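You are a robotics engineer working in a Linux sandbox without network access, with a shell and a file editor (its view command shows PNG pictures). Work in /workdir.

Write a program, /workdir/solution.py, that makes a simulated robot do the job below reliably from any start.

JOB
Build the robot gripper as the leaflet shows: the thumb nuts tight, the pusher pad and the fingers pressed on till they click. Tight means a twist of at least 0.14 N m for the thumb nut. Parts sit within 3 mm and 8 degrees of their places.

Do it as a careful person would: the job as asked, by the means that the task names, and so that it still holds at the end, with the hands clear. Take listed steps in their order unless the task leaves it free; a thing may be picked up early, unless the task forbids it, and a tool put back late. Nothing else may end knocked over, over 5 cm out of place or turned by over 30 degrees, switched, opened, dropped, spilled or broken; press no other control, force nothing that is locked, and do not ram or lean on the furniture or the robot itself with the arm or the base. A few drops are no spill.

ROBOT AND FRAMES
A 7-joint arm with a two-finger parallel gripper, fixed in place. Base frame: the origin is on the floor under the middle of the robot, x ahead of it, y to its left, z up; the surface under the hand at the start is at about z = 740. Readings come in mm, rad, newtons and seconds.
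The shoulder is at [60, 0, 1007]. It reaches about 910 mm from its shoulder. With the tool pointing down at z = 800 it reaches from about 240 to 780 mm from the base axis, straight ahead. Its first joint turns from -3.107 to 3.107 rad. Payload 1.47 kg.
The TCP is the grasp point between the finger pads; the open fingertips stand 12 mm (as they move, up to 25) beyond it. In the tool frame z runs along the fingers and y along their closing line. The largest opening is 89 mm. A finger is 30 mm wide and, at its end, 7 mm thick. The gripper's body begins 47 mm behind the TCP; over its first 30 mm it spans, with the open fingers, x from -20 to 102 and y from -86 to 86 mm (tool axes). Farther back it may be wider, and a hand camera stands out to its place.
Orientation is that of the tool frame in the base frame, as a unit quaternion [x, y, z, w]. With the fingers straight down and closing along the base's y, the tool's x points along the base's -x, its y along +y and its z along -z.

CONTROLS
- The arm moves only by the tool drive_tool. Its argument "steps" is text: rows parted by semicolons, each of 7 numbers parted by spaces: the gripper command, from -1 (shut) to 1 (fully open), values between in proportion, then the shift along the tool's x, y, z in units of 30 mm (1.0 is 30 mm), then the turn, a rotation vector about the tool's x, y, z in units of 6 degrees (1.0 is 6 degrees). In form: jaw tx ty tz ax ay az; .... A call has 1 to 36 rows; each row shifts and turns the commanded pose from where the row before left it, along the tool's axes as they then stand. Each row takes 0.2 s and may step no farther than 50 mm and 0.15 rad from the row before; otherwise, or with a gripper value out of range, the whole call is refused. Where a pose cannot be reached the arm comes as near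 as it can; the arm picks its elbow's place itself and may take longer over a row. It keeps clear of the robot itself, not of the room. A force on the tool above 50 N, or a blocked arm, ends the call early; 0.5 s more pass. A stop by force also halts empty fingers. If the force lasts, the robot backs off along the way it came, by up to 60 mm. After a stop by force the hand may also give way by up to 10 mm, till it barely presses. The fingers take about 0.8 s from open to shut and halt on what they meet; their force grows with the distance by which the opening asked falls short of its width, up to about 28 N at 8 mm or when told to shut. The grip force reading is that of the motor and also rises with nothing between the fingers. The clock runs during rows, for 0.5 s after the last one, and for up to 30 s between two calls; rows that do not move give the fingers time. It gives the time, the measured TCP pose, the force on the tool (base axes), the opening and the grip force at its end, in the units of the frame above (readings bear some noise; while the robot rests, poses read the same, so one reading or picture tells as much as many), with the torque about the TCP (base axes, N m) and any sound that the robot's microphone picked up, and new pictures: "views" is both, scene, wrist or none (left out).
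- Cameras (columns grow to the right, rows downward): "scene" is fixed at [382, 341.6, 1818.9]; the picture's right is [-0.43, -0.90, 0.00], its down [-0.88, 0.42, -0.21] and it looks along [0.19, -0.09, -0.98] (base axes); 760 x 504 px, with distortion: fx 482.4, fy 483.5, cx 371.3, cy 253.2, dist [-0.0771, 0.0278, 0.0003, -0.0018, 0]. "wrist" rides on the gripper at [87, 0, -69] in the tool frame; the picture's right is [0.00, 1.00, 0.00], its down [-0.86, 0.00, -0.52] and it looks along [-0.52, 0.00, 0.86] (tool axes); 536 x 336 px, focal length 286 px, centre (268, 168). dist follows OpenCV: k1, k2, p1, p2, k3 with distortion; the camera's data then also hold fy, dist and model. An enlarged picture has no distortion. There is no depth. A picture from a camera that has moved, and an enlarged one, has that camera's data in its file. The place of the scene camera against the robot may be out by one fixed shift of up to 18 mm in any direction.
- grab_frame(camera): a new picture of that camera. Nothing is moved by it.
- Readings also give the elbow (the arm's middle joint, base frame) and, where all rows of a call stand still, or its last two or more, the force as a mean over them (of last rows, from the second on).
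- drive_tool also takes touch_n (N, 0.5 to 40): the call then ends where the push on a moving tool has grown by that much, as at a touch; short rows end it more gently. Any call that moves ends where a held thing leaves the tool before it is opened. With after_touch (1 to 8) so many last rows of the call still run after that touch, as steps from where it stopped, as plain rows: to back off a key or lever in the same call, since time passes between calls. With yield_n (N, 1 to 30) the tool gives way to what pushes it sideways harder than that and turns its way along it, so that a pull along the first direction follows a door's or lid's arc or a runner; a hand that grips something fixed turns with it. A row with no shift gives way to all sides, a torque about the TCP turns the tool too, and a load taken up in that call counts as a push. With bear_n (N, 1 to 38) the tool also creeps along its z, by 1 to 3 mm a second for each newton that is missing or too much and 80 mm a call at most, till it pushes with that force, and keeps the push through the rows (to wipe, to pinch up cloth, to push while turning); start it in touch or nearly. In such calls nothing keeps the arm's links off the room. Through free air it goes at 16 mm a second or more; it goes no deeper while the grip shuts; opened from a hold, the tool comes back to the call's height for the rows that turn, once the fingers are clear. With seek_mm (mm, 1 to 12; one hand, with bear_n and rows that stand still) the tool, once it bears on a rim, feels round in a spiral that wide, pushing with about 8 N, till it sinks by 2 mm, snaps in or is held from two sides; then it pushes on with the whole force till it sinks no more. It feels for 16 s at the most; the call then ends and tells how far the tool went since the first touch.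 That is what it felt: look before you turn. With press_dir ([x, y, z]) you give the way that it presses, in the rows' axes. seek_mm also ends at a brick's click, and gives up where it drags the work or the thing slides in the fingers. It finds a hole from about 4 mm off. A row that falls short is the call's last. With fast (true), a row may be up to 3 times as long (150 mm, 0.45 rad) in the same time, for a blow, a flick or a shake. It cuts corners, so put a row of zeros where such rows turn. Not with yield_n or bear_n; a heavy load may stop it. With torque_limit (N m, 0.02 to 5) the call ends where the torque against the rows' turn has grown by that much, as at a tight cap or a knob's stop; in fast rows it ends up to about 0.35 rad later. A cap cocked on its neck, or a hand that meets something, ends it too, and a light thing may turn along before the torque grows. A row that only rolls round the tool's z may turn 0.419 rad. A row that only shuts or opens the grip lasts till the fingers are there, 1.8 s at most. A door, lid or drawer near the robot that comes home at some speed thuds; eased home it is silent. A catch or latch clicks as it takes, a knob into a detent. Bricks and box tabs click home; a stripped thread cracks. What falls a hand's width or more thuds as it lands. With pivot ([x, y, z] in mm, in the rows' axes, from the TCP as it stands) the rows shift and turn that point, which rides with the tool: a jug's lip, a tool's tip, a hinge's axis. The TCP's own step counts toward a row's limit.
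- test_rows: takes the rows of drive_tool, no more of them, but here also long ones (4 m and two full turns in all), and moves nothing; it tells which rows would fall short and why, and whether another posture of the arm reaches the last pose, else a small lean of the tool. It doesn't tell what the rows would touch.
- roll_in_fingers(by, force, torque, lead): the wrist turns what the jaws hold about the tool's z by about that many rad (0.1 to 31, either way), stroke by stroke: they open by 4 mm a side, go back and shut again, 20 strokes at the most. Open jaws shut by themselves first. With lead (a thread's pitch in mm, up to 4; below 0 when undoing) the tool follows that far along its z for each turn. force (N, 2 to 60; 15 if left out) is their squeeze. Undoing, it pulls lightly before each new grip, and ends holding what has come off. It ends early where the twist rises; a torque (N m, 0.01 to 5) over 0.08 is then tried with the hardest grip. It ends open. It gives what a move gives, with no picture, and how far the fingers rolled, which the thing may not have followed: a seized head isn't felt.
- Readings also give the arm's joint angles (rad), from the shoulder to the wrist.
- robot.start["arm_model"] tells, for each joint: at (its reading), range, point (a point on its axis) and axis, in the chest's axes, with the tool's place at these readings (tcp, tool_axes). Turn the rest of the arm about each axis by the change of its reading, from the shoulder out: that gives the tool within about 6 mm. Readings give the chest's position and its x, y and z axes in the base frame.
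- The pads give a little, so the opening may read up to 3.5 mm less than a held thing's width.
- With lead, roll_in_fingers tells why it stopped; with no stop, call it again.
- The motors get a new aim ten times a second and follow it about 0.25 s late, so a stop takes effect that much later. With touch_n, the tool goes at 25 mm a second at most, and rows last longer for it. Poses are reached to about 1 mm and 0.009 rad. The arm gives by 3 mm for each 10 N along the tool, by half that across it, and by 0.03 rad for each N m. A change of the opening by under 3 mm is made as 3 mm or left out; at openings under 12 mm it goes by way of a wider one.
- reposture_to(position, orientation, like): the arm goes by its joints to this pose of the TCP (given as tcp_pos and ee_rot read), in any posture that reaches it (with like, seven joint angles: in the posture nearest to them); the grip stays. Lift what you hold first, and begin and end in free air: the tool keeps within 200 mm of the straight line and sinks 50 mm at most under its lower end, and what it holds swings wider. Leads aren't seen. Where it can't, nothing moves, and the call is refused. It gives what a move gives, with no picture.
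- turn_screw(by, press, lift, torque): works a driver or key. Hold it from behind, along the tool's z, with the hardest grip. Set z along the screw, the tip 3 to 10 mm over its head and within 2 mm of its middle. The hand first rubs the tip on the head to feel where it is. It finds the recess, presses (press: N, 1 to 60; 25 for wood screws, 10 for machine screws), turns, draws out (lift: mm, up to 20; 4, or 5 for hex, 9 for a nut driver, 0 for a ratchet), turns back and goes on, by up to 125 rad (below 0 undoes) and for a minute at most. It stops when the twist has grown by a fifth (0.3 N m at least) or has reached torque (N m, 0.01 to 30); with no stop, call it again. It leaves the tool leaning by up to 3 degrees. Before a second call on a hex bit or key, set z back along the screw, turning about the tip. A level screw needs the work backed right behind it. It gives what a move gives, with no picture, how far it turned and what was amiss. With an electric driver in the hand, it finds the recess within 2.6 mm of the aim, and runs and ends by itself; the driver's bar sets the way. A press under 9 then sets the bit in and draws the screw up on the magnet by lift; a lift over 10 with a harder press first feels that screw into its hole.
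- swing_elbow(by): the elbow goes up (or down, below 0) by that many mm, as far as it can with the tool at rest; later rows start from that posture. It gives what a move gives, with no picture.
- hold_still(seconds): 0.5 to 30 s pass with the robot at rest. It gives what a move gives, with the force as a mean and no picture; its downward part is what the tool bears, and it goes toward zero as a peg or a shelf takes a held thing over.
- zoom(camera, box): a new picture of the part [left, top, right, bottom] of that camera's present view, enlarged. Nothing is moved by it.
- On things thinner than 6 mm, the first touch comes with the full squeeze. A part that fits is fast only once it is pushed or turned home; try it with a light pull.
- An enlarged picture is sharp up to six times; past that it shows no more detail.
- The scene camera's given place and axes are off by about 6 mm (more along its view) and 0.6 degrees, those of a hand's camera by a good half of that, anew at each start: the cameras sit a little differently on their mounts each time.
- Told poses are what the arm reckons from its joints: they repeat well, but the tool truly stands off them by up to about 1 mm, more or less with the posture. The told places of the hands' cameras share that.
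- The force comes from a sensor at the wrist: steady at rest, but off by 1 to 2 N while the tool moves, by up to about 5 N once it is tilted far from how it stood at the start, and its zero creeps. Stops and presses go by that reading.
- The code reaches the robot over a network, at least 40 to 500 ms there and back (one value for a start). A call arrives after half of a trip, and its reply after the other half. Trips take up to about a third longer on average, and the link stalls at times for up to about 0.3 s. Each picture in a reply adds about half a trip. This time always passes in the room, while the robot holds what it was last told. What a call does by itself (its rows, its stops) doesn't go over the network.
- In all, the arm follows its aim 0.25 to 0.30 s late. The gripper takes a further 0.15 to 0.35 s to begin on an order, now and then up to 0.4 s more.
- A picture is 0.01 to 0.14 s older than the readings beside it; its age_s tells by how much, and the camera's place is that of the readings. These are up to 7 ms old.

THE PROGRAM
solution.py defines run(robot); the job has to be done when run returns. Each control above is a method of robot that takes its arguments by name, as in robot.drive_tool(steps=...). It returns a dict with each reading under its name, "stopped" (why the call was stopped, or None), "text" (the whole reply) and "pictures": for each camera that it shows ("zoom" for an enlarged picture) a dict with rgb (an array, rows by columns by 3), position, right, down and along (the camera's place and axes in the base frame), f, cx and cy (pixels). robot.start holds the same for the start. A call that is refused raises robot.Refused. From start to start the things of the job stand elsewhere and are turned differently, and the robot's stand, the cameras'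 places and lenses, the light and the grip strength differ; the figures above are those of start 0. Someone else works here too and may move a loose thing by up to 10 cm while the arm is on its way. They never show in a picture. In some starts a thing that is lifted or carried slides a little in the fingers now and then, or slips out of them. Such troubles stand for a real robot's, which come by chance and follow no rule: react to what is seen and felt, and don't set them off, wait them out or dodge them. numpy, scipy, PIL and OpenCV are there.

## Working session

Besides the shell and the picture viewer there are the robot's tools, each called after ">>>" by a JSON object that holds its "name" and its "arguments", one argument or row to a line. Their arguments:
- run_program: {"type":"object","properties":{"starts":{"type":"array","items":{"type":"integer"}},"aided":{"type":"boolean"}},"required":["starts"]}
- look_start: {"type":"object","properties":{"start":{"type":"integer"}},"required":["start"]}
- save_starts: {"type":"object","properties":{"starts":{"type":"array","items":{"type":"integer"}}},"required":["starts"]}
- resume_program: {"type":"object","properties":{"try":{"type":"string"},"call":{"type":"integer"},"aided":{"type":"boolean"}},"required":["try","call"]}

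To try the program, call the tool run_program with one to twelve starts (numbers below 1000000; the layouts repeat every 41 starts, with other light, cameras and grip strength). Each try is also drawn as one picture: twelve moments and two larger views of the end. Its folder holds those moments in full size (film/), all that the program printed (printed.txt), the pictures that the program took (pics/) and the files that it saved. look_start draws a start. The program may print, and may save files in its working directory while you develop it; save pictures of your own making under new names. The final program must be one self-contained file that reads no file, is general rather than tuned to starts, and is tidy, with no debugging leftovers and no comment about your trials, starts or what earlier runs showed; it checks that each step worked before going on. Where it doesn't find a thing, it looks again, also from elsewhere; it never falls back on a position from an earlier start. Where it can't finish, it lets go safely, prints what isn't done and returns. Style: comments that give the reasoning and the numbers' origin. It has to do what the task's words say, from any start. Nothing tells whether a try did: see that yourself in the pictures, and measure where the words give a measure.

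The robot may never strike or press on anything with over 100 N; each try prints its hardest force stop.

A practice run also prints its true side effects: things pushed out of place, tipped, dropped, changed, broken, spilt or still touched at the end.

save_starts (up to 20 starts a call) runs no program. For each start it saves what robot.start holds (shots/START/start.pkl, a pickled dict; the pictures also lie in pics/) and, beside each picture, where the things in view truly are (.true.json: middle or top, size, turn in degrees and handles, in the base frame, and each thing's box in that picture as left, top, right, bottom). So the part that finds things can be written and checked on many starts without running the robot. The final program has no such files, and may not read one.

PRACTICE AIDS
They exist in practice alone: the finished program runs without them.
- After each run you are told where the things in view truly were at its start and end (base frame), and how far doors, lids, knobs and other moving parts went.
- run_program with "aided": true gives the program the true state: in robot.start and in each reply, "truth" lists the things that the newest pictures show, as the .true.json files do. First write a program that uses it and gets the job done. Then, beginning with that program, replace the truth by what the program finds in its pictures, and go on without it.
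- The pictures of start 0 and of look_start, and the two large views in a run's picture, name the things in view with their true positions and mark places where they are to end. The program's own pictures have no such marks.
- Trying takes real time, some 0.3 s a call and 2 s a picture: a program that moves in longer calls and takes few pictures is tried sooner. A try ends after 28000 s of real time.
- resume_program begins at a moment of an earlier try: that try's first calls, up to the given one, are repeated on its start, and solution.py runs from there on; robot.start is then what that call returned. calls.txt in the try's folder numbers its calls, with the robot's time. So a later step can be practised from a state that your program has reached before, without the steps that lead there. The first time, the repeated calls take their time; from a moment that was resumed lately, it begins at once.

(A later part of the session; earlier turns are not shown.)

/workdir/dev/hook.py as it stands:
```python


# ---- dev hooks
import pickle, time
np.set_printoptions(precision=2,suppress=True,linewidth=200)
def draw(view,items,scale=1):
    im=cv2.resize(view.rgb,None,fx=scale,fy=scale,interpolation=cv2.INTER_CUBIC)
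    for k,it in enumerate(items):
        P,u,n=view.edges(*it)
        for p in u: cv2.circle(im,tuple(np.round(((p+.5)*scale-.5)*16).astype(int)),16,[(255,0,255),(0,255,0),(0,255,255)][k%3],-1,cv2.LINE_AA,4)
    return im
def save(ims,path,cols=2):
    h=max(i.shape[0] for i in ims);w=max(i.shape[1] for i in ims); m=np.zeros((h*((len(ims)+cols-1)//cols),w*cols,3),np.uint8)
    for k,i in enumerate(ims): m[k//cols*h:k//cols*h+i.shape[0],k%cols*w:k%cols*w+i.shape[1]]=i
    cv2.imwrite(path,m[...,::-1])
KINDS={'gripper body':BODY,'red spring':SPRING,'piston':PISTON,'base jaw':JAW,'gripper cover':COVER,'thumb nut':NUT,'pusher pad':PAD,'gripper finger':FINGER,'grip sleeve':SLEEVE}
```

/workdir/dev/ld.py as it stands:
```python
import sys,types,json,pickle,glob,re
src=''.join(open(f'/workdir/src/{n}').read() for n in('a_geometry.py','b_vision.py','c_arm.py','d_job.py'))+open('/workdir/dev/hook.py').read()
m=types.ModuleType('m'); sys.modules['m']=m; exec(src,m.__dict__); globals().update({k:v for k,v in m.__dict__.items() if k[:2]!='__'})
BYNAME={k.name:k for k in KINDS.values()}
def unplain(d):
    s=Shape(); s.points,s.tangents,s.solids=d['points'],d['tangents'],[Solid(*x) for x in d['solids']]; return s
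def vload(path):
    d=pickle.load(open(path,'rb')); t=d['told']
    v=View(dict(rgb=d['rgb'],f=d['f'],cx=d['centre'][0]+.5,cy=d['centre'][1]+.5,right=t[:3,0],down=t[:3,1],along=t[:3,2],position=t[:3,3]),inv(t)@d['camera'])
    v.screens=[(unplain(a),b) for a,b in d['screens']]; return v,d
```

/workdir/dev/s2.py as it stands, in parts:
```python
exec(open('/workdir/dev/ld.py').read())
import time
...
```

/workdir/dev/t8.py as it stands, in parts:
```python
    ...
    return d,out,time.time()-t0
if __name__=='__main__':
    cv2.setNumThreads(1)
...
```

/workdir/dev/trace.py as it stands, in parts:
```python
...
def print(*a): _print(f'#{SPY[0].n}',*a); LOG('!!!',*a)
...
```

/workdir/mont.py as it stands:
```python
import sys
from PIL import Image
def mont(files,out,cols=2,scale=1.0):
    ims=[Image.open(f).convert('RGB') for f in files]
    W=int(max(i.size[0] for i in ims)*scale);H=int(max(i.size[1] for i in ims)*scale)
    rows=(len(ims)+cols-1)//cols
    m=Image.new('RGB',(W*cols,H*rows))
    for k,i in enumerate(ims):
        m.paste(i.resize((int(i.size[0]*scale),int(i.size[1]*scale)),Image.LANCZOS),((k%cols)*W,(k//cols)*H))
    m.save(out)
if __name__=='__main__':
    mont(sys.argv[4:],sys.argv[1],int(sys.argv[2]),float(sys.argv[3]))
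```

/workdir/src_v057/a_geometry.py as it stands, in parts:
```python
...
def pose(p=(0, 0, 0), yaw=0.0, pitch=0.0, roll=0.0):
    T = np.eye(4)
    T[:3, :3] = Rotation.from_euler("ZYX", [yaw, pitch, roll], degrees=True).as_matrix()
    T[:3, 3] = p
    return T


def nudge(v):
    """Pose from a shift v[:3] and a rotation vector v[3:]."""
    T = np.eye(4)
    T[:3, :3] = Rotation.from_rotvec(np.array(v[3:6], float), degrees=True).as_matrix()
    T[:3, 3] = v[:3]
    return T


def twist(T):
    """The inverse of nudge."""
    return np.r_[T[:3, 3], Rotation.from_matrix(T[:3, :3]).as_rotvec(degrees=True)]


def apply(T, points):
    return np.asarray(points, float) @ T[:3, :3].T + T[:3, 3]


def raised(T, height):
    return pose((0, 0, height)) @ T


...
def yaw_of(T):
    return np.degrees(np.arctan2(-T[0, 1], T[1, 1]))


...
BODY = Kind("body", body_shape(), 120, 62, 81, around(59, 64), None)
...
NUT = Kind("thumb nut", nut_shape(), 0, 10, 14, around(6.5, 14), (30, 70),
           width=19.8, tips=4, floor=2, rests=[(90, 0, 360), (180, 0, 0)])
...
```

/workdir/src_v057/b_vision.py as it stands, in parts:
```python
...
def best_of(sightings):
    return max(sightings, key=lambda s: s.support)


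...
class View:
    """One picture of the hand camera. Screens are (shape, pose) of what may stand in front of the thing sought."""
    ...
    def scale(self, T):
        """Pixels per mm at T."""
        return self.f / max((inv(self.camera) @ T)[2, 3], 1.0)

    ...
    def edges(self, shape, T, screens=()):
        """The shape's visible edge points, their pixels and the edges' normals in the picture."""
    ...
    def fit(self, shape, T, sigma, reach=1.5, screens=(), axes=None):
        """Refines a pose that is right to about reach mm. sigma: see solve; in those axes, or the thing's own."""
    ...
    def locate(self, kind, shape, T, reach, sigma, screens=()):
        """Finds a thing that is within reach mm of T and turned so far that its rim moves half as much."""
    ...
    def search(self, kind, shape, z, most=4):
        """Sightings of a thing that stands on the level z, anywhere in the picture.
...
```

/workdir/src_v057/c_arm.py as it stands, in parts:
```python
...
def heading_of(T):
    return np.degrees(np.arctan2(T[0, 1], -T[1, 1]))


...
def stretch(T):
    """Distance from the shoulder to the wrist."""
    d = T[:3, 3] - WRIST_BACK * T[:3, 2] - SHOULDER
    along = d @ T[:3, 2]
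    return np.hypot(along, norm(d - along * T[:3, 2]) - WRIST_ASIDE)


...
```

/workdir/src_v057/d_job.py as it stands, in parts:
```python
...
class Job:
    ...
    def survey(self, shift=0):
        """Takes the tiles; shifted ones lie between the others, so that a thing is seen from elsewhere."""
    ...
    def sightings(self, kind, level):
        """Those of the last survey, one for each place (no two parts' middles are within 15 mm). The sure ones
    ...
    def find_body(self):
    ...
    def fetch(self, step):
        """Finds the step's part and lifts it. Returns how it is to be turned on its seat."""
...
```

View /workdir/pics/m.png

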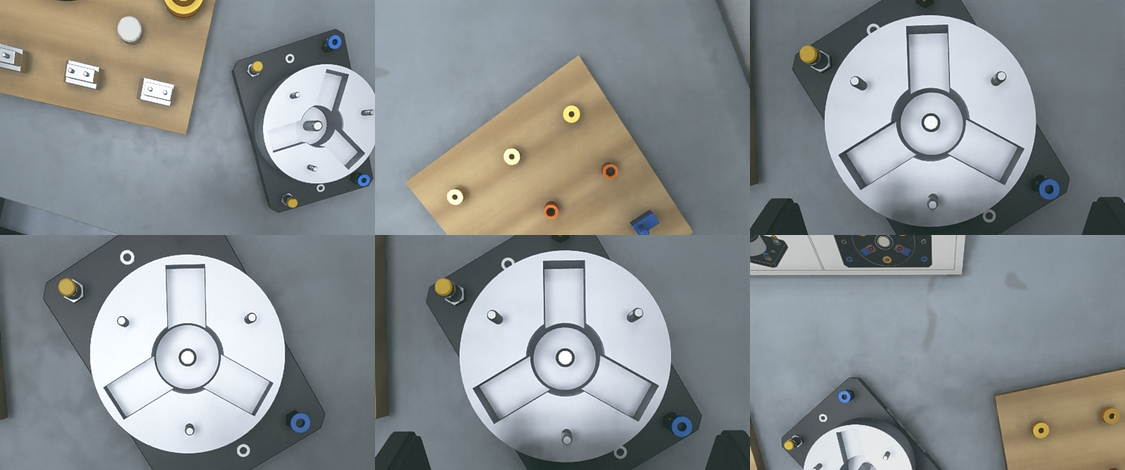

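```bash
cd /workdir && cat > dev/r31.py <<'E'
exec(open('/workdir/dev/ld.py').read())
from PIL import Image
def zl(run,n,corr=np.eye(4)):
    j=json.load(open(f'/workdir/runs/{run}/pics/{n:03d}_zoom.json')); j['rgb']=np.array(Image.open(f'/workdir/runs/{run}/pics/{n:03d}_zoom.png').convert('RGB'))
    return View(j,corr)
def nums(run): return sorted(int(f[-13:-10]) if f[-14]=='/' else int(f[-14:-10]) for f in glob.glob(f'/workdir/runs/{run}/pics/*_zoom.json'))
def draw(v,shape,T,col=(255,0,0),img=None):
    img=v.rgb.copy() if img is None else img
    for u in v.edges(shape,T)[1]: cv2.circle(img,tuple(np.int32(np.round(u))),1,col,-1)
    return img
def show(T): return np.round(np.r_[T[:3,3],yaw_of(T)],1)
if __name__=='__main__':
    run='058_start31'; N=nums(run); ims=[]
    for k in range(3):
        tiles=[zl(run,n) for n in N[12*k:12*k+11]]
        found=[s for t in tiles for s in t.search(BODY,BODY.shape,740)]
        print([(show(s.pose).tolist(),round(s.support,2)) for s in found if s.support>.3])
        T=best_of(found).pose; T=raised(T,740-T[2,3])
        v=zl(run,N[12*k+11])
        a=v.locate(BODY,BODY.shape,T,12,(10,10,6,0,0,5)); b=v.fit(BODY.shape,a.pose,(3,3,3,1,1,1))
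        print(N[12*k+11],show(a.pose),a.support,show(b.pose),b.support, v.scale(T))
        ims.append(draw(v,BODY.shape,b.pose,img=draw(v,BODY.shape,T,(0,255,0))))
    Image.fromarray(np.hstack(ims)).save('/workdir/pics/m.png')
E
python3 dev/r31.py
python3 - <<'E'
import json,glob,numpy as np
fs=sorted(glob.glob('/workdir/runs/058_start32/pics/*_zoom.json'))
calls=[l.split() for l in open('/workdir/runs/058_start32/calls.txt')]
z=[c for c in calls if c[3]=='zoom']
for c,f in zip(z,fs):
    if 330<int(c[0])<460 or int(c[0])>755:
        j=json.load(open(f)); print(c[0],c[1],f[-13:-5],j['position'],np.round(j['along'],2),round(j['f']))
E
```

```text
[([648.7, 50.1, 740.1, 123.2], 0.34), ([648.1, 45.8, 740.2, 126.6], 0.67), ([645.4, 54.2, 740.1, 6.1], 0.43)]
32 [645.8  50.3 737.7 126.3] 0.43114155530929565 [645.4  50.  737.9 126.3] 0.42627888917922974 1.708421536683192
[([648.0, 51.2, 740.0, -114.4], 0.41), ([648.7, 50.5, 739.9, -114.3], 0.38)]
65 [ 648.2   51.3  753.3 -113.7] 1.0 [ 648.3   51.6  753.4 -113.7] 1.0 1.8331094299746318
[([649.6, 54.5, 740.1, 126.9], 0.61), ([649.2, 52.6, 740.2, 124.6], 0.4), ([648.3, 51.3, 739.7, -114.8], 0.37), ([645.4, 54.2, 740.0, -116.8], 0.44)]
96 [648.1  51.2 753.2 126.3] 1.0 [648.3  51.5 753.2 126.3] 1.0 1.8290570737941783
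358 933.5 408_zoom [584.5, -7.8, 973.4] [-0.52  0.01 -0.85] 1715
360 935.9 410_zoom [606.1, -29.1, 930.8] [-0.51  0.03 -0.86] 860
363 941.2 413_zoom [754.3, -24.4, 1159.1] [-0.2   0.01 -0.98] 1715
365 943.2 415_zoom [779.6, -7.4, 1160.8] [-0.19  0.   -0.98] 1715
367 946.6 417_zoom [534.5, -30.8, 1160.1] [-0.19  0.01 -0.98] 1715
369 950.3 419_zoom [753.6, -21.4, 1160.6] [-0.19  0.01 -0.98] 1714
371 952.3 421_zoom [779.3, -6.4, 1160.9] [-0.19  0.   -0.98] 1714
374 957.2 424_zoom [380.2, 286.1, 1161.5] [-0.14 -0.13 -0.98] 456
376 960.3 426_zoom [489.2, 45.5, 1159.5] [-0.2  -0.03 -0.98] 456
378 963.5 428_zoom [432.2, -214.7, 1159.8] [-0.16  0.1  -0.98] 456
380 966.2 430_zoom [547.6, -305.0, 1159.5] [-0.17  0.1  -0.98] 456
382 969.4 432_zoom [629.8, -70.2, 1161.0] [-0.19  0.02 -0.98] 456
384 972.5 434_zoom [602.5, 186.2, 1161.4] [-0.18 -0.06 -0.98] 456
386 975.7 436_zoom [465.1, 405.9, 1160.7] [-0.13 -0.14 -0.98] 456
388 978.4 438_zoom [590.6, 477.5, 1160.1] [-0.14 -0.13 -0.98] 456
390 981.7 440_zoom [735.5, 232.4, 1159.8] [-0.18 -0.06 -0.98] 456
392 985.0 443_zoom [771.7, -50.4, 1161.1] [-0.19  0.01 -0.98] 456
394 988.4 445_zoom [696.2, -324.4, 1161.2] [-0.17  0.09 -0.98] 456
396 990.9 447_zoom [617.6, -374.9, 1160.9] [-0.16  0.11 -0.98] 1714
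398 993.8 449_zoom [615.7, -291.0, 1160.7] [-0.17  0.09 -0.98] 1715
400 996.8 451_zoom [615.5, -206.0, 1160.8] [-0.18  0.07 -0.98] 1715
402 1001.6 453_zoom [647.7, 244.3, 1160.6] [-0.18 -0.08 -0.98] 1715
404 1007.9 455_zoom [605.8, -30.7, 930.3] [-0.51  0.03 -0.86] 857
407 1013.4 458_zoom [779.9, -7.3, 1160.5] [-0.19  0.   -0.98] 1714
409 1015.4 460_zoom [754.9, -22.1, 1160.4] [-0.19  0.01 -0.98] 1715
411 1017.9 462_zoom [779.8, -6.7, 1160.6] [-0.19  0.   -0.98] 1714
413 1019.9 464_zoom [754.4, -21.1, 1160.2] [-0.19  0.01 -0.98] 1714
415 1022.6 466_zoom [766.2, -136.7, 1160.9] [-0.19  0.03 -0.98] 1715
418 1027.8 469_zoom [287.9, 290.4, 1160.8] [-0.12 -0.15 -0.98] 456
420 1030.9 471_zoom [414.7, 101.1, 1160.5] [-0.18 -0.05 -0.98] 456
422 1033.8 473_zoom [407.1, -126.4, 1160.8] [-0.18  0.06 -0.98] 456
424 1036.6 475_zoom [538.2, -193.0, 1160.1] [-0.18  0.07 -0.98] 456
426 1039.5 478_zoom [574.2, 26.7, 1160.2] [-0.19 -0.01 -0.98] 456
428 1042.5 480_zoom [510.2, 249.6, 1160.7] [-0.17 -0.09 -0.98] 456
430 1045.4 482_zoom [354.6, 421.0, 1161.5] [-0.11 -0.15 -0.98] 456
432 1048.1 484_zoom [464.1, 515.7, 1159.7] [-0.12 -0.16 -0.98] 456
434 1051.3 486_zoom [632.5, 317.0, 1160.4] [-0.17 -0.09 -0.98] 456
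436 1054.4 488_zoom [710.1, 67.2, 1161.1] [-0.19 -0.02 -0.98] 456
438 1057.5 490_zoom [684.5, -191.4, 1161.0] [-0.18  0.06 -0.98] 456
440 1062.5 492_zoom [606.1, -28.3, 929.4] [-0.51  0.03 -0.86] 858
443 1067.9 495_zoom [769.2, -127.3, 1159.3] [-0.2   0.03 -0.98] 1715
445 1070.3 497_zoom [779.3, -31.0, 1160.4] [-0.19  0.01 -0.98] 1715
447 1074.8 499_zoom [877.1, -27.9, 928.8] [-0.27  0.01 -0.96] 888
450 1080.6 502_zoom [535.6, -30.8, 1160.3] [-0.2   0.01 -0.98] 1715
454 1089.6 506_zoom [546.5, 77.0, 972.4] [-0.51 -0.08 -0.86] 571
455 1090.2 507_zoom [546.5, 77.0, 972.5] [-0.51 -0.08 -0.86] 1708
459 1096.4 512_zoom [378.9, 287.8, 1160.2] [-0.14 -0.13 -0.98] 456
757 1615.0 821_zoom [710.3, 68.2, 1162.1] [-0.19 -0.02 -0.98] 456
759 1618.2 823_zoom [684.9, -192.0, 1160.4] [-0.18  0.06 -0.98] 456
761 1623.4 825_zoom [603.2, -29.1, 930.8] [-0.51  0.02 -0.86] 860
765 1629.5 829_zoom [546.4, 74.3, 972.6] [-0.51 -0.08 -0.86] 572
766 1630.2 830_zoom [546.4, 74.3, 972.6] [-0.51 -0.08 -0.86] 1710
770 1636.5 834_zoom [380.6, 287.8, 1160.8] [-0.15 -0.13 -0.98] 456
772 1639.6 836_zoom [486.7, 44.0, 1160.2] [-0.19 -0.02 -0.98] 456
774 1642.7 838_zoom [431.4, -215.3, 1159.1] [-0.16  0.1  -0.98] 456
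776 1645.5 840_zoom [547.1, -305.5, 1160.5] [-0.16  0.1  -0.98] 456
778 1648.7 842_zoom [630.2, -70.0, 1160.1] [-0.19  0.02 -0.98] 456
780 1651.8 844_zoom [603.8, 186.6, 1161.9] [-0.18 -0.06 -0.98] 456
782 1654.9 846_zoom [466.3, 406.2, 1160.9] [-0.14 -0.14 -0.98] 456
784 1657.7 848_zoom [591.2, 477.6, 1160.9] [-0.14 -0.12 -0.98] 456
786 1661.0 851_zoom [735.3, 231.3, 1161.0] [-0.18 -0.06 -0.98] 456
788 1664.4 853_zoom [773.4, -49.8, 1160.8] [-0.2   0.01 -0.98] 456
790 1667.8 855_zoom [697.0, -324.2, 1161.7] [-0.17  0.08 -0.98] 456
792 1671.9 857_zoom [518.7, -25.3, 1160.2] [-0.19  0.01 -0.98] 1715
795 1682.2 860_zoom [645.8, -25.3, 874.1] [-0.78 -0.   -0.63] 790
799 1692.0 864_zoom [645.6, -24.5, 893.4] [-0.78 -0.   -0.63] 789
802 1697.3 867_zoom [520.4, -25.7, 1160.7] [-0.2   0.01 -0.98] 1656
```

View /workdir/pics/m.png

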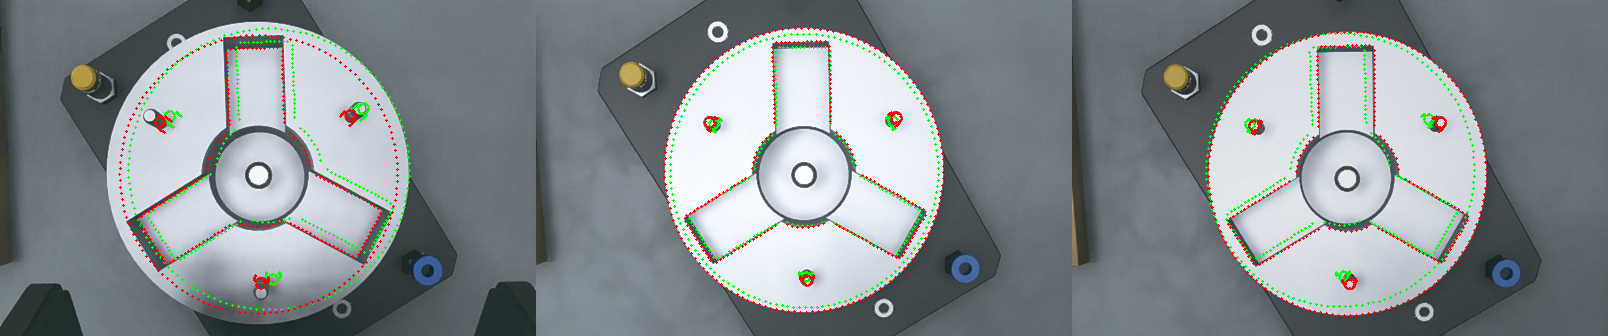

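```bash
cd /workdir/runs/058_start32 && python3 - <<'E'
import json,glob,numpy as np
fs=sorted(glob.glob('/workdir/runs/058_start32/pics/*_zoom.json'))
calls=[l.split() for l in open('/workdir/runs/058_start32/calls.txt')]
z=[c for c in calls if c[3]=='zoom']
for c,f in zip(z,fs):
    if 150<int(c[0])<360:
        j=json.load(open(f))
        if round(j['f'])!=456: print(c[0],c[1],f[-13:-5],j['position'],np.round(j['along'],2),round(j['f']))
E
cd pics; python3 /workdir/mont.py /workdir/pics/m.png 4 0.7 408_zoom.png 410_zoom.png 413_zoom.png 415_zoom.png 417_zoom.png 432_zoom.png 495_zoom.png 497_zoom.png 499_zoom.png 502_zoom.png 860_zoom.png 867_zoom.png
```

```text
152 365.1 185_zoom [461.7, 62.5, 957.0] [-0.02 -0.51 -0.86] 830
154 373.1 187_zoom [668.4, 422.8, 935.5] [-0.43 -0.28 -0.86] 436
159 386.5 193_zoom [459.5, 15.2, 969.3] [-0.28 -0.44 -0.85] 338
160 387.0 194_zoom [459.5, 15.2, 969.3] [-0.28 -0.44 -0.85] 295
168 402.2 203_zoom [506.1, 90.5, 963.7] [-0.28 -0.44 -0.85] 451
170 407.8 205_zoom [696.3, -235.7, 929.2] [-0.49  0.18 -0.85] 856
175 419.8 211_zoom [496.8, 37.6, 962.6] [-0.45 -0.24 -0.86] 1023
176 420.4 212_zoom [496.9, 37.6, 962.6] [-0.45 -0.24 -0.86] 393
177 421.0 213_zoom [496.9, 37.6, 962.6] [-0.45 -0.24 -0.86] 1714
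185 432.9 221_zoom [496.6, 37.4, 966.5] [-0.46 -0.24 -0.86] 1636
230 613.4 272_zoom [506.5, -3.7, 974.1] [-0.52  0.   -0.86] 1714
232 617.6 274_zoom [693.9, -331.8, 929.6] [-0.46  0.24 -0.86] 857
237 629.2 280_zoom [571.3, -53.4, 963.8] [-0.44  0.28 -0.86] 1022
238 629.7 281_zoom [571.3, -53.4, 963.8] [-0.44  0.28 -0.86] 660
239 630.3 282_zoom [571.3, -53.4, 963.9] [-0.44  0.28 -0.86] 1714
247 642.5 290_zoom [570.8, -52.1, 969.0] [-0.44  0.28 -0.86] 1660
253 654.7 296_zoom [584.6, -7.9, 972.4] [-0.52  0.01 -0.86] 652
254 655.3 297_zoom [584.6, -7.9, 972.4] [-0.52  0.01 -0.86] 1685
280 695.5 324_zoom [616.4, -290.6, 1160.3] [-0.17  0.09 -0.98] 1715
282 698.6 326_zoom [614.2, -206.1, 1160.4] [-0.18  0.07 -0.98] 1715
284 703.5 329_zoom [645.9, 248.4, 1159.5] [-0.18 -0.08 -0.98] 1715
286 710.3 331_zoom [606.4, -29.4, 929.6] [-0.51  0.02 -0.86] 855
288 714.7 333_zoom [691.3, -424.6, 929.3] [-0.43  0.29 -0.85] 857
293 727.3 338_zoom [571.3, -53.9, 962.5] [-0.43  0.28 -0.86] 1018
294 727.8 339_zoom [571.3, -53.9, 962.5] [-0.43  0.28 -0.86] 659
295 728.4 340_zoom [571.3, -53.9, 962.5] [-0.43  0.28 -0.86] 1715
303 740.2 348_zoom [571.3, -52.1, 966.2] [-0.43  0.27 -0.86] 1633
358 933.5 408_zoom [584.5, -7.8, 973.4] [-0.52  0.01 -0.85] 1715
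```

View /workdir/pics/m.png

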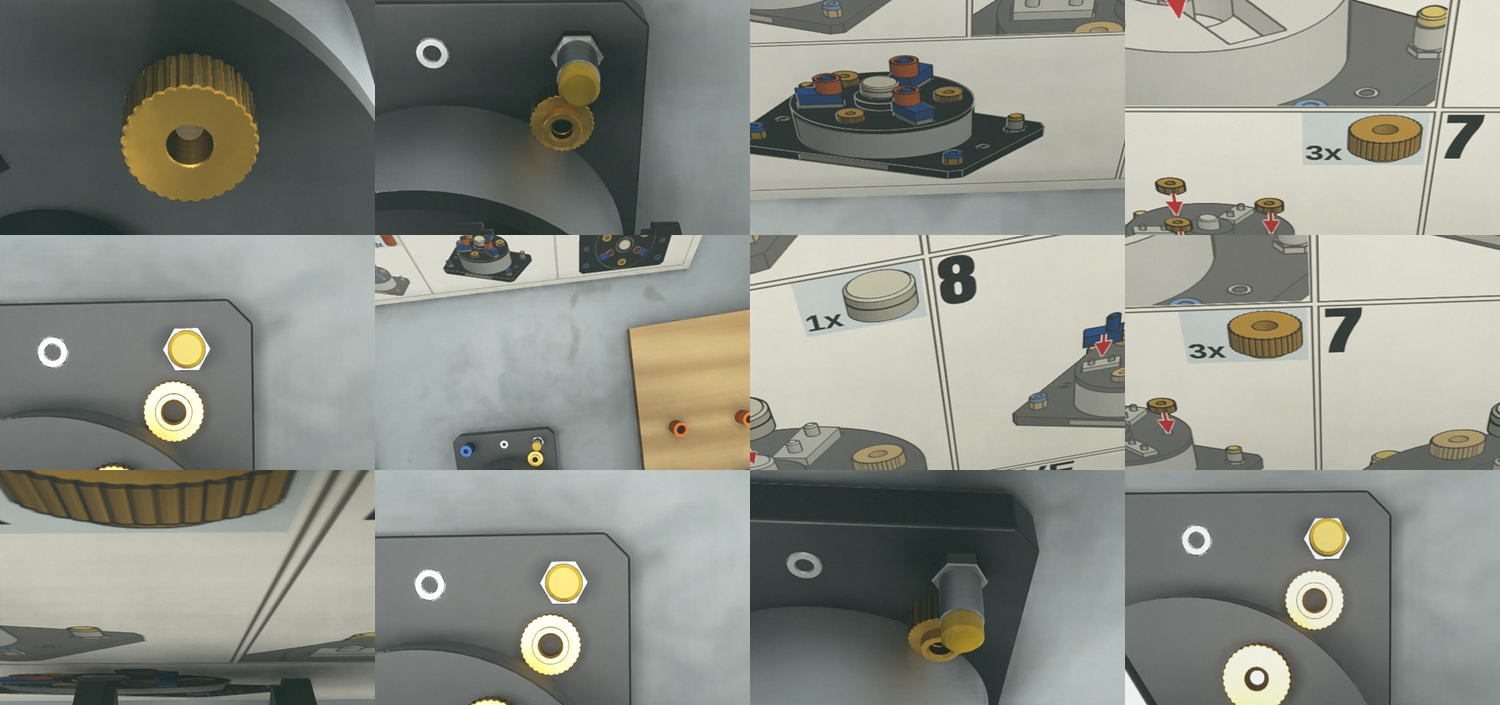

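```bash
cd /workdir && cat > dev/replay.py <<'E'
exec(open('/workdir/dev/r31.py').read().split("if __name__")[0])
class Fake:
    class Refused(Exception): pass
    def __init__(s,run,start):
        s.run=run; s.start=pickle.load(open(f'/workdir/shots/{start}/start.pkl','rb'))
        s.T=np.eye(4); s.T[:3,:3]=Rotation.from_quat(s.start['ee_rot']).as_matrix(); s.T[:3,3]=s.start['tcp_pos']; s.w=88
        calls=[l.split() for l in open(f'/workdir/runs/{run}/calls.txt')]
        s.z=[int(c[0]) for c in calls if c[3]=='zoom']; s.N=nums(run); s.i=0; s.loud=False
    def rd(s): return dict(stopped=None,text='',tcp_pos=s.T[:3,3].copy(),ee_rot=Rotation.from_matrix(s.T[:3,:3]).as_quat(),gripper_width=s.w,ft_force=[0,0,0],ft_torque=[0,0,0])
    def drive_tool(s,steps,**k):
        rows=[np.array(r.split(),float) for r in steps.split(';')]
        for r in rows: s.T=s.T@nudge(r[1:]*(30,30,30,6,6,6)); s.w=(r[0]+1)*44.5
        if s.loud: print('  drive',len(rows),s.T[:3,3].round(),round(heading_of(s.T)),s.T[:3,2].round(2),k,round(stretch(s.T)))
        return s.rd()
    def reposture_to(s,position,orientation,like):
        s.T=np.eye(4); s.T[:3,:3]=Rotation.from_quat(orientation).as_matrix(); s.T[:3,3]=position
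        if s.loud: print('  repos')
        return s.rd()
    def zoom(s,camera,box):
        n=s.N[s.i]; j=json.load(open(f'/workdir/runs/{s.run}/pics/{n:03d}_zoom.json')); j['rgb']=np.array(Image.open(f'/workdir/runs/{s.run}/pics/{n:03d}_zoom.png').convert('RGB'))
        if s.loud: print('  zoom call',s.z[s.i],n,j['position'],'mine',apply(s.T,(87,0,-69)).round())
        s.i+=1; return {'pictures':{'zoom':j}}
    def goto(s,call): s.i=s.z.index(call)
if __name__=='__main__':
    r=Fake('058_start32',32); job=Job(r); job.find_body(); print(show(job.body),twist(job.arm.correction).round(2))
    job.body=pose((459,18,740),yaw_of(job.body)-1)
    for s in job.steps[:8]: s.done=True
    job.origins=[(NUT,pose(p)) for p in ((614,-205,760),(616,-290,760),(619,-375,760))]
    r.goto(418); r.loud=True; job.survey(10)
    for level in (20,0): print(level,[(show(s.pose).tolist(),round(s.support,2)) for s in job.sightings(NUT,level)])
    oe=job.examine
    def ex(k,T,m):
        v,s=oe(k,T,m); print('   examine',show(T),'->',show(s.pose),round(s.support,2)); return v,s
    job.examine=ex
    try: job.fetch(job.steps[8])
    except Exception as e: print(repr(e))
E
timeout 300 python3 dev/replay.py | grep -v "^  drive.*1065\|zoom call 4[123][0-9] " | head -60; cd runs/058_start32/pics; python3 /workdir/mont.py /workdir/pics/m.png 4 0.7 274_zoom.png 280_zoom.png 282_zoom.png 290_zoom.png 296_zoom.png 338_zoom.png 340_zoom.png 348_zoom.png; sed -n 232,253p ../calls.txt | tr '\n' '|'; sed -n 288,304p ../calls.txt | tr '\n' '|'
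```

```text
[459.9  17.9 741.   27.5] [-1.41 -4.1  -0.85  0.37  0.37  0.36]
  drive 5 [ 458.   13. 1000.] -107 [ 0. -0. -1.] {} 402
  repos
20 [([518.7, -23.4, 760.9, -0.0], 0.86), ([491.8, 42.1, 761.0, -0.0], 0.63), ([811.5, -134.8, 761.0, -0.0], 0.49), ([492.4, 22.0, 760.9, -0.0], 0.48), ([823.6, -32.5, 761.0, -0.0], 0.45), ([535.3, -29.5, 761.0, -0.0], 0.44)]
0 [([487.4, 42.9, 741.0, -0.0], 0.66), ([515.2, -26.4, 741.0, -0.0], 0.86), ([470.3, 33.9, 741.0, -0.0], 0.52), ([830.4, -23.9, 741.0, -0.0], 0.47), ([500.2, 19.9, 740.9, -0.0], 0.47)]
  drive 12 [519. -23. 860.] -3 [ 0. -0. -1.] {} 396
  zoom call 440 492 [606.1, -28.3, 929.4] mine [606. -28. 929.]
   examine [518.7 -23.4 761.   -0. ] -> [521.6 -24.4 761.   -0. ] 0.34
  drive 7 [ 519.  -23. 1000.] -3 [ 0. -0. -1.] {} 452
  zoom call 443 495 [769.2, -127.3, 1159.3] mine [ 769. -127. 1160.]
   examine [ 811.5 -134.8  761.    -0. ] -> [ 804.4 -142.9  761.    -0. ] 0.2
  zoom call 445 497 [779.3, -31.0, 1160.4] mine [ 780.  -31. 1160.]
   examine [823.6 -32.5 761.   -0. ] -> [829.7 -25.2 741.   -0. ] 0.52
  drive 11 [812. -25. 839.] -2 [ 0.26 -0.01 -0.97] {} 617
  zoom call 447 499 [877.1, -27.9, 928.8] mine [878. -27. 928.]
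   examine [829.7 -25.2 741.   -0. ] -> [821.3 -33.4 741.   -0. ] 0.04
  drive 7 [ 769.  -23. 1000.] -2 [ 0.26 -0.01 -0.97] {} 610
  zoom call 450 502 [535.6, -30.8, 1160.3] mine [ 535.  -29. 1160.]
   examine [535.3 -29.5 761.   -0. ] -> [537.8 -26.2 761.   -0. ] 0.36
  drive 11 [515. -26. 840.] -3 [ 0. -0. -1.] {} 388
  zoom call 454 506 [546.5, 77.0, 972.4] mine [602. -31. 909.]
   examine [515.2 -26.4 741.   -0. ] -> [514.9 -32.6 741.   -0. ] 0.33
  drive 7 [ 515.  -26. 1000.] -3 [ 0. -0. -1.] {} 449
  zoom call 455 507 [546.5, 77.0, 972.5] mine [ 780.  -22. 1160.]
   examine [830.4 -23.9 741.   -0. ] -> [830.4 -23.9 741.   -0. ] 0.0
  repos
  zoom call 459 512 [378.9, 287.8, 1160.2] mine [ 380.  288. 1160.]
  zoom call 461 514 [487.6, 44.4, 1160.1] mine [ 488.   45. 1160.]
  zoom call 463 516 [431.9, -215.3, 1160.9] mine [ 433. -215. 1160.]
  zoom call 465 518 [548.1, -305.1, 1159.3] mine [ 548. -305. 1160.]
  zoom call 467 520 [629.1, -70.1, 1160.8] mine [ 631.  -70. 1160.]
  zoom call 469 522 [602.8, 185.6, 1161.2] mine [ 604.  187. 1160.]
  zoom call 471 524 [466.5, 406.8, 1160.3] mine [ 467.  407. 1160.]
  zoom call 473 526 [590.9, 478.4, 1159.8] mine [ 591.  479. 1160.]
  zoom call 475 528 [735.6, 231.9, 1160.1] mine [ 736.  233. 1160.]
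  zoom call 477 530 [772.7, -51.0, 1160.7] mine [ 773.  -50. 1160.]
  zoom call 479 532 [696.1, -323.7, 1161.1] mine [ 697. -325. 1160.]
  zoom call 481 534 [618.1, -376.1, 1160.7] mine [ 619. -375. 1160.]
  zoom call 483 536 [616.5, -290.1, 1160.6] mine [ 616. -290. 1160.]
  zoom call 485 538 [613.6, -206.5, 1160.7] mine [ 614. -205. 1160.]
  drive 11 [520. -25. 860.] -3 [-0.  0. -1.] {} 397
  zoom call 487 540 [646.3, 244.4, 1160.3] mine [607. -29. 929.]
   examine [519.7 -24.7 761.   -0. ] -> [519.7 -24.7 761.   -0. ] 0.0
  drive 7 [ 520.  -25. 1000.] -3 [-0.  0. -1.] {} 453
  zoom call 489 542 [606.1, -30.6, 930.9] mine [ 777.  -65. 1160.]
   examine [877.8 -73.8 761.   -0. ] -> [877.8 -73.8 761.   -0. ] 0.0
  zoom call 492 546 [777.0, -64.0, 1160.1] mine [ 777.  -66. 1160.]
   examine [882.7 -75.6 741.   -0. ] -> [881.1 -70.7 741.   -0. ] 0.42
  repos
  zoom call 494 548 [777.2, -66.1, 1160.2] mine [ 288.  292. 1160.]
  zoom call 497 551 [288.2, 290.6, 1160.9] mine [ 416.  102. 1160.]
  zoom call 499 553 [415.7, 101.2, 1161.0] mine [ 408. -127. 1160.]
  zoom call 501 555 [408.4, -125.8, 1160.4] mine [ 538. -193. 1160.]
  zoom call 503 557 [536.8, -192.7, 1160.7] mine [ 574.   27. 1160.]
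  zoom call 505 559 [574.1, 26.6, 1159.9] mine [ 511.  250. 1160.]
  zoom call 507 561 [509.6, 249.4, 1160.6] mine [ 355.  422. 1160.]
  zoom call 509 563 [355.2, 421.3, 1160.7] mine [ 463.  516. 1160.]
  zoom call 511 565 [462.6, 515.5, 1160.8] mine [ 633.  318. 1160.]
  zoom call 513 567 [633.4, 317.8, 1160.0] mine [ 712.   68. 1160.]
  zoom call 515 569 [711.5, 67.8, 1159.7] mine [ 687. -192. 1160.]
232 617.6 s zoom|233 621.9 s drive_tool|234 623.3 s drive_tool|235 625.0 s drive_tool|236 628.9 s drive_tool|237 629.2 s zoom|238 629.7 s zoom|239 630.3 s zoom|240 631.9 s drive_tool|241 633.6 s drive_tool|242 635.7 s drive_tool|243 637.1 s drive_tool|244 638.8 s drive_tool|245 640.6 s drive_tool|246 642.1 s drive_tool|247 642.5 s zoom|248 645.9 s drive_tool|249 647.5 s drive_tool|250 649.2 s drive_tool|251 651.0 s drive_tool|252 654.4 s drive_tool|253 654.7 s zoom|288 714.7 s zoom|289 719.0 s drive_tool|290 720.6 s drive_tool|291 722.5 s drive_tool|292 726.9 s drive_tool|293 727.3 s zoom|294 727.8 s zoom|295 728.4 s zoom|296 730.1 s drive_tool|297 731.7 s drive_tool|298 733.6 s drive_tool|299 735.1 s drive_tool|300 736.5 s drive_tool|301 738.4 s drive_tool|302 739.9 s drive_tool|303 740.2 s zoom|304 745.8 s drive_tool|
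```

View /workdir/pics/m.png

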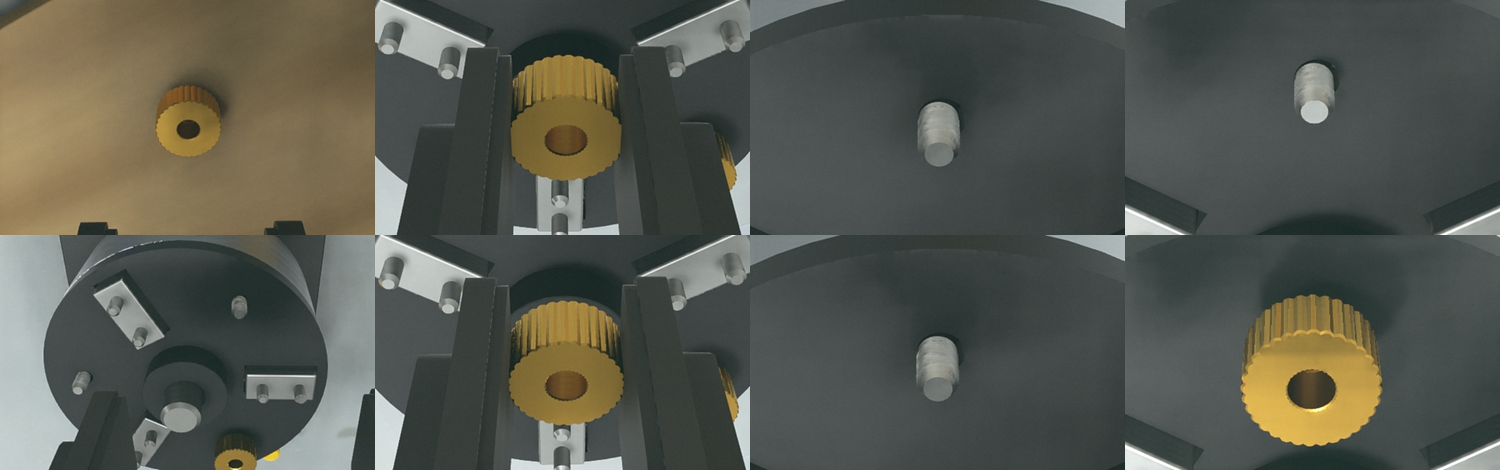

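```bash
cd /workdir && cat dev/trace.py | head -70; f=$(ls -t runs/*/trace.txt | head -40); grep -n -i -m12 "nut" $(echo $f | cut -d' ' -f6) | cut -c1-200
```

```text
# ---- dev tracing
import os
class Spy:
    def __init__(s,r,n0=0): s.r=r; s.start=r.start; s.Refused=r.Refused; s.n=n0; s.last=r.start; s.truth=r.start.get('truth')
    def __getattr__(s,name):
        f=getattr(s.r,name)
        def g(**k):
            s.n+=1
            o=f(**k)
            if o.get('truth'): s.truth=o['truth']; pickle.dump(o['truth'],open(f'truth{s.n:03d}.pkl','wb'))
            if 'tcp_pos' in o:
                opt={a:b for a,b in k.items() if a not in('steps','position','orientation','like')}
                snd=[l for l in o['text'].split('\n') if 'sound' in l.lower() or 'hear' in l.lower() or 'click' in l.lower()]
                LOG(f"  #{s.n} {name[:5]} {k['steps'].count(';')+1 if 'steps' in k else ''} {opt or ''} t={o['clock']:.0f} p={np.array(o['tcp_pos'])} F={np.array(o['ft_force'])} w={o['gripper_width']} M={o['ft_torque'][2]} G={o['finger_force']} {(o['stopped'] or '').replace('the force on the tool changed by as much as was asked','TOUCH').split('; the commanded')[0]} {snd or ''}")
                if opt and set(opt)-{'touch_n','torque_limit'}: LOG('     TEXT',o['text'].split('chest axes')[-1].replace('\n',' | ')[90:600])
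            return o
        return g
_log=open('trace.txt','w')
def LOG(*a): _print(*a,file=_log,flush=True)
_print=print
def print(*a): _print(f'#{SPY[0].n}',*a); LOG('!!!',*a)
T0=time.time(); _n=[0]; SPY=[None]
def plain(sh): return dict(vars(sh),solids=[tuple(x) for x in sh.solids])
def keep(self,kind,shape,T,s,reach,sigma,screens):
    _n[0]+=1
    LOG(f"  v{_n[0]:03d} {kind.name} sup={s.support:.2f} at={s.pose[:3,3]} yaw={yaw_of(s.pose):.1f} d={twist(inv(T)@s.pose)} px/mm={self.scale(T):.1f}")
    im=draw(self,[(shape,s.pose,screens)]); cv2.putText(im,f'{_n[0]} {kind.name} {s.support:.2f}',(4,16),0,.55,(255,255,0),2)
    cv2.imwrite(f'v{_n[0]:03d}.jpg',im[...,::-1])
    pickle.dump(dict(rgb=self.rgb,f=self.f,centre=self.centre,camera=self.camera,told=self.told,tool=getattr(self,'tool',None),kind=kind.name,T=T,pose=s.pose,reach=reach,sigma=sigma,shape=plain(shape),screens=[(plain(a),b) for a,b in [*self.screens,*screens]]),open(f'v{_n[0]:03d}.pkl','wb'))
_locate=View.locate
def locate(self,kind,shape,T,reach,sigma,screens=()):
    s=_locate(self,kind,shape,T,reach,sigma,screens); keep(self,kind,shape,T,s,reach,sigma,screens)
    return s
View.locate=locate
ALLK=[BODY,SPRING,PISTON,JAW,COVER,NUT,PAD,FINGER,SLEEVE]
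def tile_dict(t): return dict(rgb=t.rgb,f=t.f,cx=t.centre[0]+.5,cy=t.centre[1]+.5,right=t.told[:3,0],down=t.told[:3,1],along=t.told[:3,2],position=t.told[:3,3])
ALLK+=[w for k in ALLK for w in k.fallen]
SIMPLE=(int,float,bool,type(None),np.ndarray,np.floating)
def dump(job,i,name=None):
    a=job.arm
    st=dict(i=i,n=SPY[0].n,arm={k:v for k,v in vars(a).items() if k in('jaw','aim','correction','picture','mounts','clicked')},
      job={k:v for k,v in vars(job).items() if isinstance(v,SIMPLE) or k in('emptied','missed')},origins=[(ALLK.index(k),T) for k,T in job.origins],
      tiles=[tile_dict(t) for t in job.tiles],known=[tile_dict(t) for t in job.first],done=[s.done for s in job.steps])
    pickle.dump(st,open(name or f'state{i:02d}.pkl','wb'))
_init=Job.__init__
def init(job,robot):
    if not RESUME: return _init(job,robot)
    st=pickle.load(open(RESUME,'rb'))
    robot.start=dict(robot.start); robot.start['pictures']={'wrist':st['arm']['picture']}; robot.n=st['n']
    _init(job,robot); vars(job.arm).update(st['arm']); vars(job).update(st['job'])
    job.tiles=[View(t,job.arm.correction) for t in st['tiles']]; job.origins=[(ALLK[k],T) for k,T in st.get('origins',[])]
    job.first=[View(t,job.arm.correction) for t in st.get('known',[])]
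    for s,p in zip(job.steps,st['done']):
        s.done=p
        if p and SKIP and s.kind is NUT: s.seat=raised(s.seat,6)
Job.__init__=init
_complete=Job.complete
def complete(job,s):
    i=job.steps.index(s)
    if s.done or i>LAST: return
    dump(job,i); LOG(f'=== step {i} {s.kind.name} at call {SPY[0].n} real {int(time.time()-T0)}')
    _complete(job,s)
    if SKIP and s.kind is NUT: s.seat=raised(s.seat,6)
Job.complete=complete
_attempt=Job.attempt
def attempt(job,s,again):
    if again:
        dump(job,job.steps.index(s),f'retry{SPY[0].n:03d}.pkl'); LOG(f'=== retry at call {SPY[0].n}')
    if SKIP and s.kind is NUT:
1:=== step 6 thumb nut at call 0 real 0
24:  v005 thumb nut sup=0.83 at=[ 643.57 -324.36  761.09] yaw=-0.0 d=[ 0.54 -0.72  0.    0.    0.    0.  ] px/mm=4.5
25:  v006 thumb nut sup=0.21 at=[ 635.24 -317.64  741.09] yaw=-0.0 d=[-7.79  6.    0.    0.    0.    0.  ] px/mm=4.1
30:DROP thumb nut f=0.58
32:!!! Setback: the thumb nut slipped out of the fingers.
47:stray thumb nut [ 644. -324.] U=0.00 
49:stray thumb nut [ 593. -242.] U=0.95 1@1 0.72 | 1@21 0.50 | 0@21 0.44
50:  v007 fallen thumb nut sup=0.72 at=[ 595.64 -234.54  740.65] yaw=-0.0 d=[ 0.  0. -0.  0.  0. -0.] px/mm=4.2
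53:STAND thumb nut 0 [ 575.08 -263.53  761.09] 73
54:  v008 fallen thumb nut sup=0.08 at=[ 577.45 -264.41  761.09] yaw=69.7 d=[-0.16 -2.53  0.    0.    0.   -3.45] px/mm=6.0
55:  v009 fallen thumb nut sup=0.08 at=[ 581.79 -266.66  741.09] yaw=64.3 d=[-1.06 -7.33  0.    0.    0.   -8.88] px/mm=5.6
56:  v010 thumb nut sup=0.08 at=[ 583.96 -262.26  741.09] yaw=73.1 d=[ 3.78 -8.13  0.    0.    0.    0.  ] px/mm=5.6
```

```bash
cd /workdir && sed -n 70,120p dev/trace.py; f=$(grep -l "tight at" runs/*/trace.txt | tail -1); echo $f; awk '/=== step 6/{p=1} p' $f | grep -m1 -B22 -A8 "'touch_n': 6" | cut -c1-190; echo; grep -h -A1 "'touch_n': 6" runs/0[2-5]*/trace.txt | wc -l
```

```text
    if SKIP and s.kind is NUT:
        try: return _attempt(job,s,again)
        except Skip: return
    return _attempt(job,s,again)
Job.attempt=attempt
class Skip(Exception): pass
_tighten=Job.tighten
def tighten(job,T):
    if SKIP: raise Skip()
    return _tighten(job,T)
Job.tighten=tighten
_see_held=Job.see_held
def see_held(job,doubt):
    h=job.held; k=job.arm.load; _see_held(job,doubt); v=LASTV[0]; T=v.tool@job.held
    keep(v,k,k.shape,v.tool@h,Sighting(T,v.support(k.shape,T)),0,None,[]); LOG('  held moved',job.held[:3,3]-h[:3,3],twist(job.held@inv(h))[3:])
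LASTV=[None]; _photo=Arm.photo
def photo(a,box): LASTV[0]=_photo(a,box); return LASTV[0]
Arm.photo=photo
Job.see_held=see_held
_plan=Job.plan
def plan(job,step,T,view=None):
    p=_plan(job,step,T,view)
    if view and p: LOG(f'  plan wrist={wrist_turn(p[0]):.0f} lean={np.degrees(np.arccos(min(1,-p[0][2,2]))):.0f} clutter={view.clutter(step.kind,T,p[0]):.2f}')
    return p
Job.plan=plan
_cal=Job.calibrate
def cal(job,b):
    sup=View.support; out=[]
    def spy(v,*a): out.append(sup(v,*a)); return out[-1]
    View.support=spy
    try: _cal(job,b)
    finally: View.support=sup; LOG('cal',twist(job.arm.correction),job.table,np.array(out[-4:]))
Job.calibrate=cal
_readings=View.readings
def readings(v,kind,near,levels):
    View.locate=_locate
    try: R=_readings(v,kind,near,levels)
    finally: View.locate=locate
    U=max([0]+[s.support for z in levels for s in v.search(kind,kind.shape,z,1) if apart(s.pose,near)<kind.radius+12])
    LOG('stray',kind.name,near[:2,3].round(),f'U={U:.2f}',' | '.join(f"{kind.fallen.index(w)}@{T[2,3]-740:.0f} {s:.2f}" for w,T,s in R[:3]))
    if R: keep(v,R[0][0],R[0][0].shape,R[0][1],Sighting(*R[0][1:]),0,None,[])
    return R
View.readings=readings
_su=Job.stand_up
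def su(job,k,w,T,g): LOG('STAND',k.name,k.fallen.index(w),T[:3,3],round(yaw_of(T))); _su(job,k,w,T,g)
_pc=Job.pull_clear
def pc(job,k,T): LOG('PULL',k.name,T[:3,3],round(yaw_of(T))); _pc(job,k,T)
Job.pull_clear=pc
_sa=Job.set_aside
def sa(job,k): _sa(job,k); T=job.origins[-1][1]; LOG('ASIDE',T[:3,3],round(yaw_of(T)),max(t.room(T[None,:3,3])[0] for t in job.tiles))
Job.set_aside=sa
runs/050_start25/trace.txt
=== step 6 thumb nut at call 129 real 386
  #130 drive 12  t=290 p=[547.9 -59.8 859.5] F=[-0.2  0.3 -0.7] w=28.5 M=0.01 G=0.1  
  v035 thumb nut sup=0.82 at=[547.02 -59.51 760.97] yaw=-0.0 d=[-0.83  0.4   0.    0.    0.    0.  ] px/mm=4.5
  plan wrist=0 lean=0 clutter=0.00
  #132 drive 10 {'touch_n': 5} t=295 p=[547.2 -59.5 789.3] F=[-0.4  0.4 -0.8] w=28.5 M=0.02 G=0.0  
  #133 drive 1  t=296 p=[547.5 -59.7 789.4] F=[-0.2  0.3 -0.7] w=19.4 M=0.01 G=28.2  
  #134 drive 5  t=298 p=[547.1 -59.7 820.2] F=[-0.4  0.5 -0.5] w=19.4 M=0.01 G=27.9  
  #135 drive 15  t=302 p=[446.6 214.4 891.7] F=[-0.4  0.2 -0.8] w=18.6 M=0.01 G=27.6  
  v036 thumb nut sup=0.88 at=[446.48 213.59 863.29] yaw=-125.5 d=[-0.    0.05 -0.06 -0.   -0.01  0.  ] px/mm=7.8
  held moved [0.   0.05 0.06] [ 0.   -0.01 -0.  ]
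  v037 body sup=0.66 at=[420.4  176.33 740.82] yaw=-125.9 d=[ 0.47  0.38 -0.14  0.    0.   -0.45] px/mm=2.5
  v038 stud sup=0.93 at=[447.   212.86 804.86] yaw=-125.9 d=[-0.19  0.14  0.04  0.    0.    0.  ] px/mm=9.8
  #139 drive 3  t=305 p=[446.9 213.1 892.9] F=[-0.3  0.2 -0.8] w=18.6 M=0.01 G=27.6  
  #140 drive 4  t=307 p=[447.5 213.7 852.9] F=[-0.3  0.2 -0.5] w=18.6 M=0.01 G=28.8  
  #141 drive 6 {'touch_n': 6} t=308 p=[447.3 213.3 847.1] F=[ 0.1  0.8 -0.7] w=18.6 M=0.02 G=27.3 stopped in row 5: TOUCH 
  #142 drive 3  t=310 p=[447.2 213.4 847. ] F=[-0.8  0.4 -0.7] w=18.6 M=0.01 G=28.3  
  #143 drive 1  t=311 p=[447.2 213.4 847. ] F=[-0.3  0.3 -0.5] w=28.9 M=0.02 G=0.0  
  #144 drive 5  t=313 p=[447.2 212.5 872.6] F=[-0.2  0.  -0.8] w=28.9 M=0.01 G=0.1  
  #145 drive 3  t=315 p=[447.2 213.3 896.3] F=[-0.2  0.1 -0.8] w=59.7 M=0.01 G=0.0  
  v039 thumb nut sup=0.95 at=[446.67 212.37 817.73] yaw=-125.9 d=[0.6  0.02 0.87 0.   0.   0.  ] px/mm=9.4
  #147 drive 16  t=319 p=[447.4 213.4 871.1] F=[-0.3  0.3 -0.7] w=24.7 M=0.01 G=0.1  
  #148 drive 8 {'touch_n': 5} t=322 p=[446.9 213.2 845.6] F=[-0.3  0.2 -0.7] w=24.7 M=0.03 G=0.0  
  #149 drive 1  t=324 p=[447.  213.3 845.8] F=[-0.3  0.3 -0.6] w=19.8 M=0.01 G=27.7  

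2618
```

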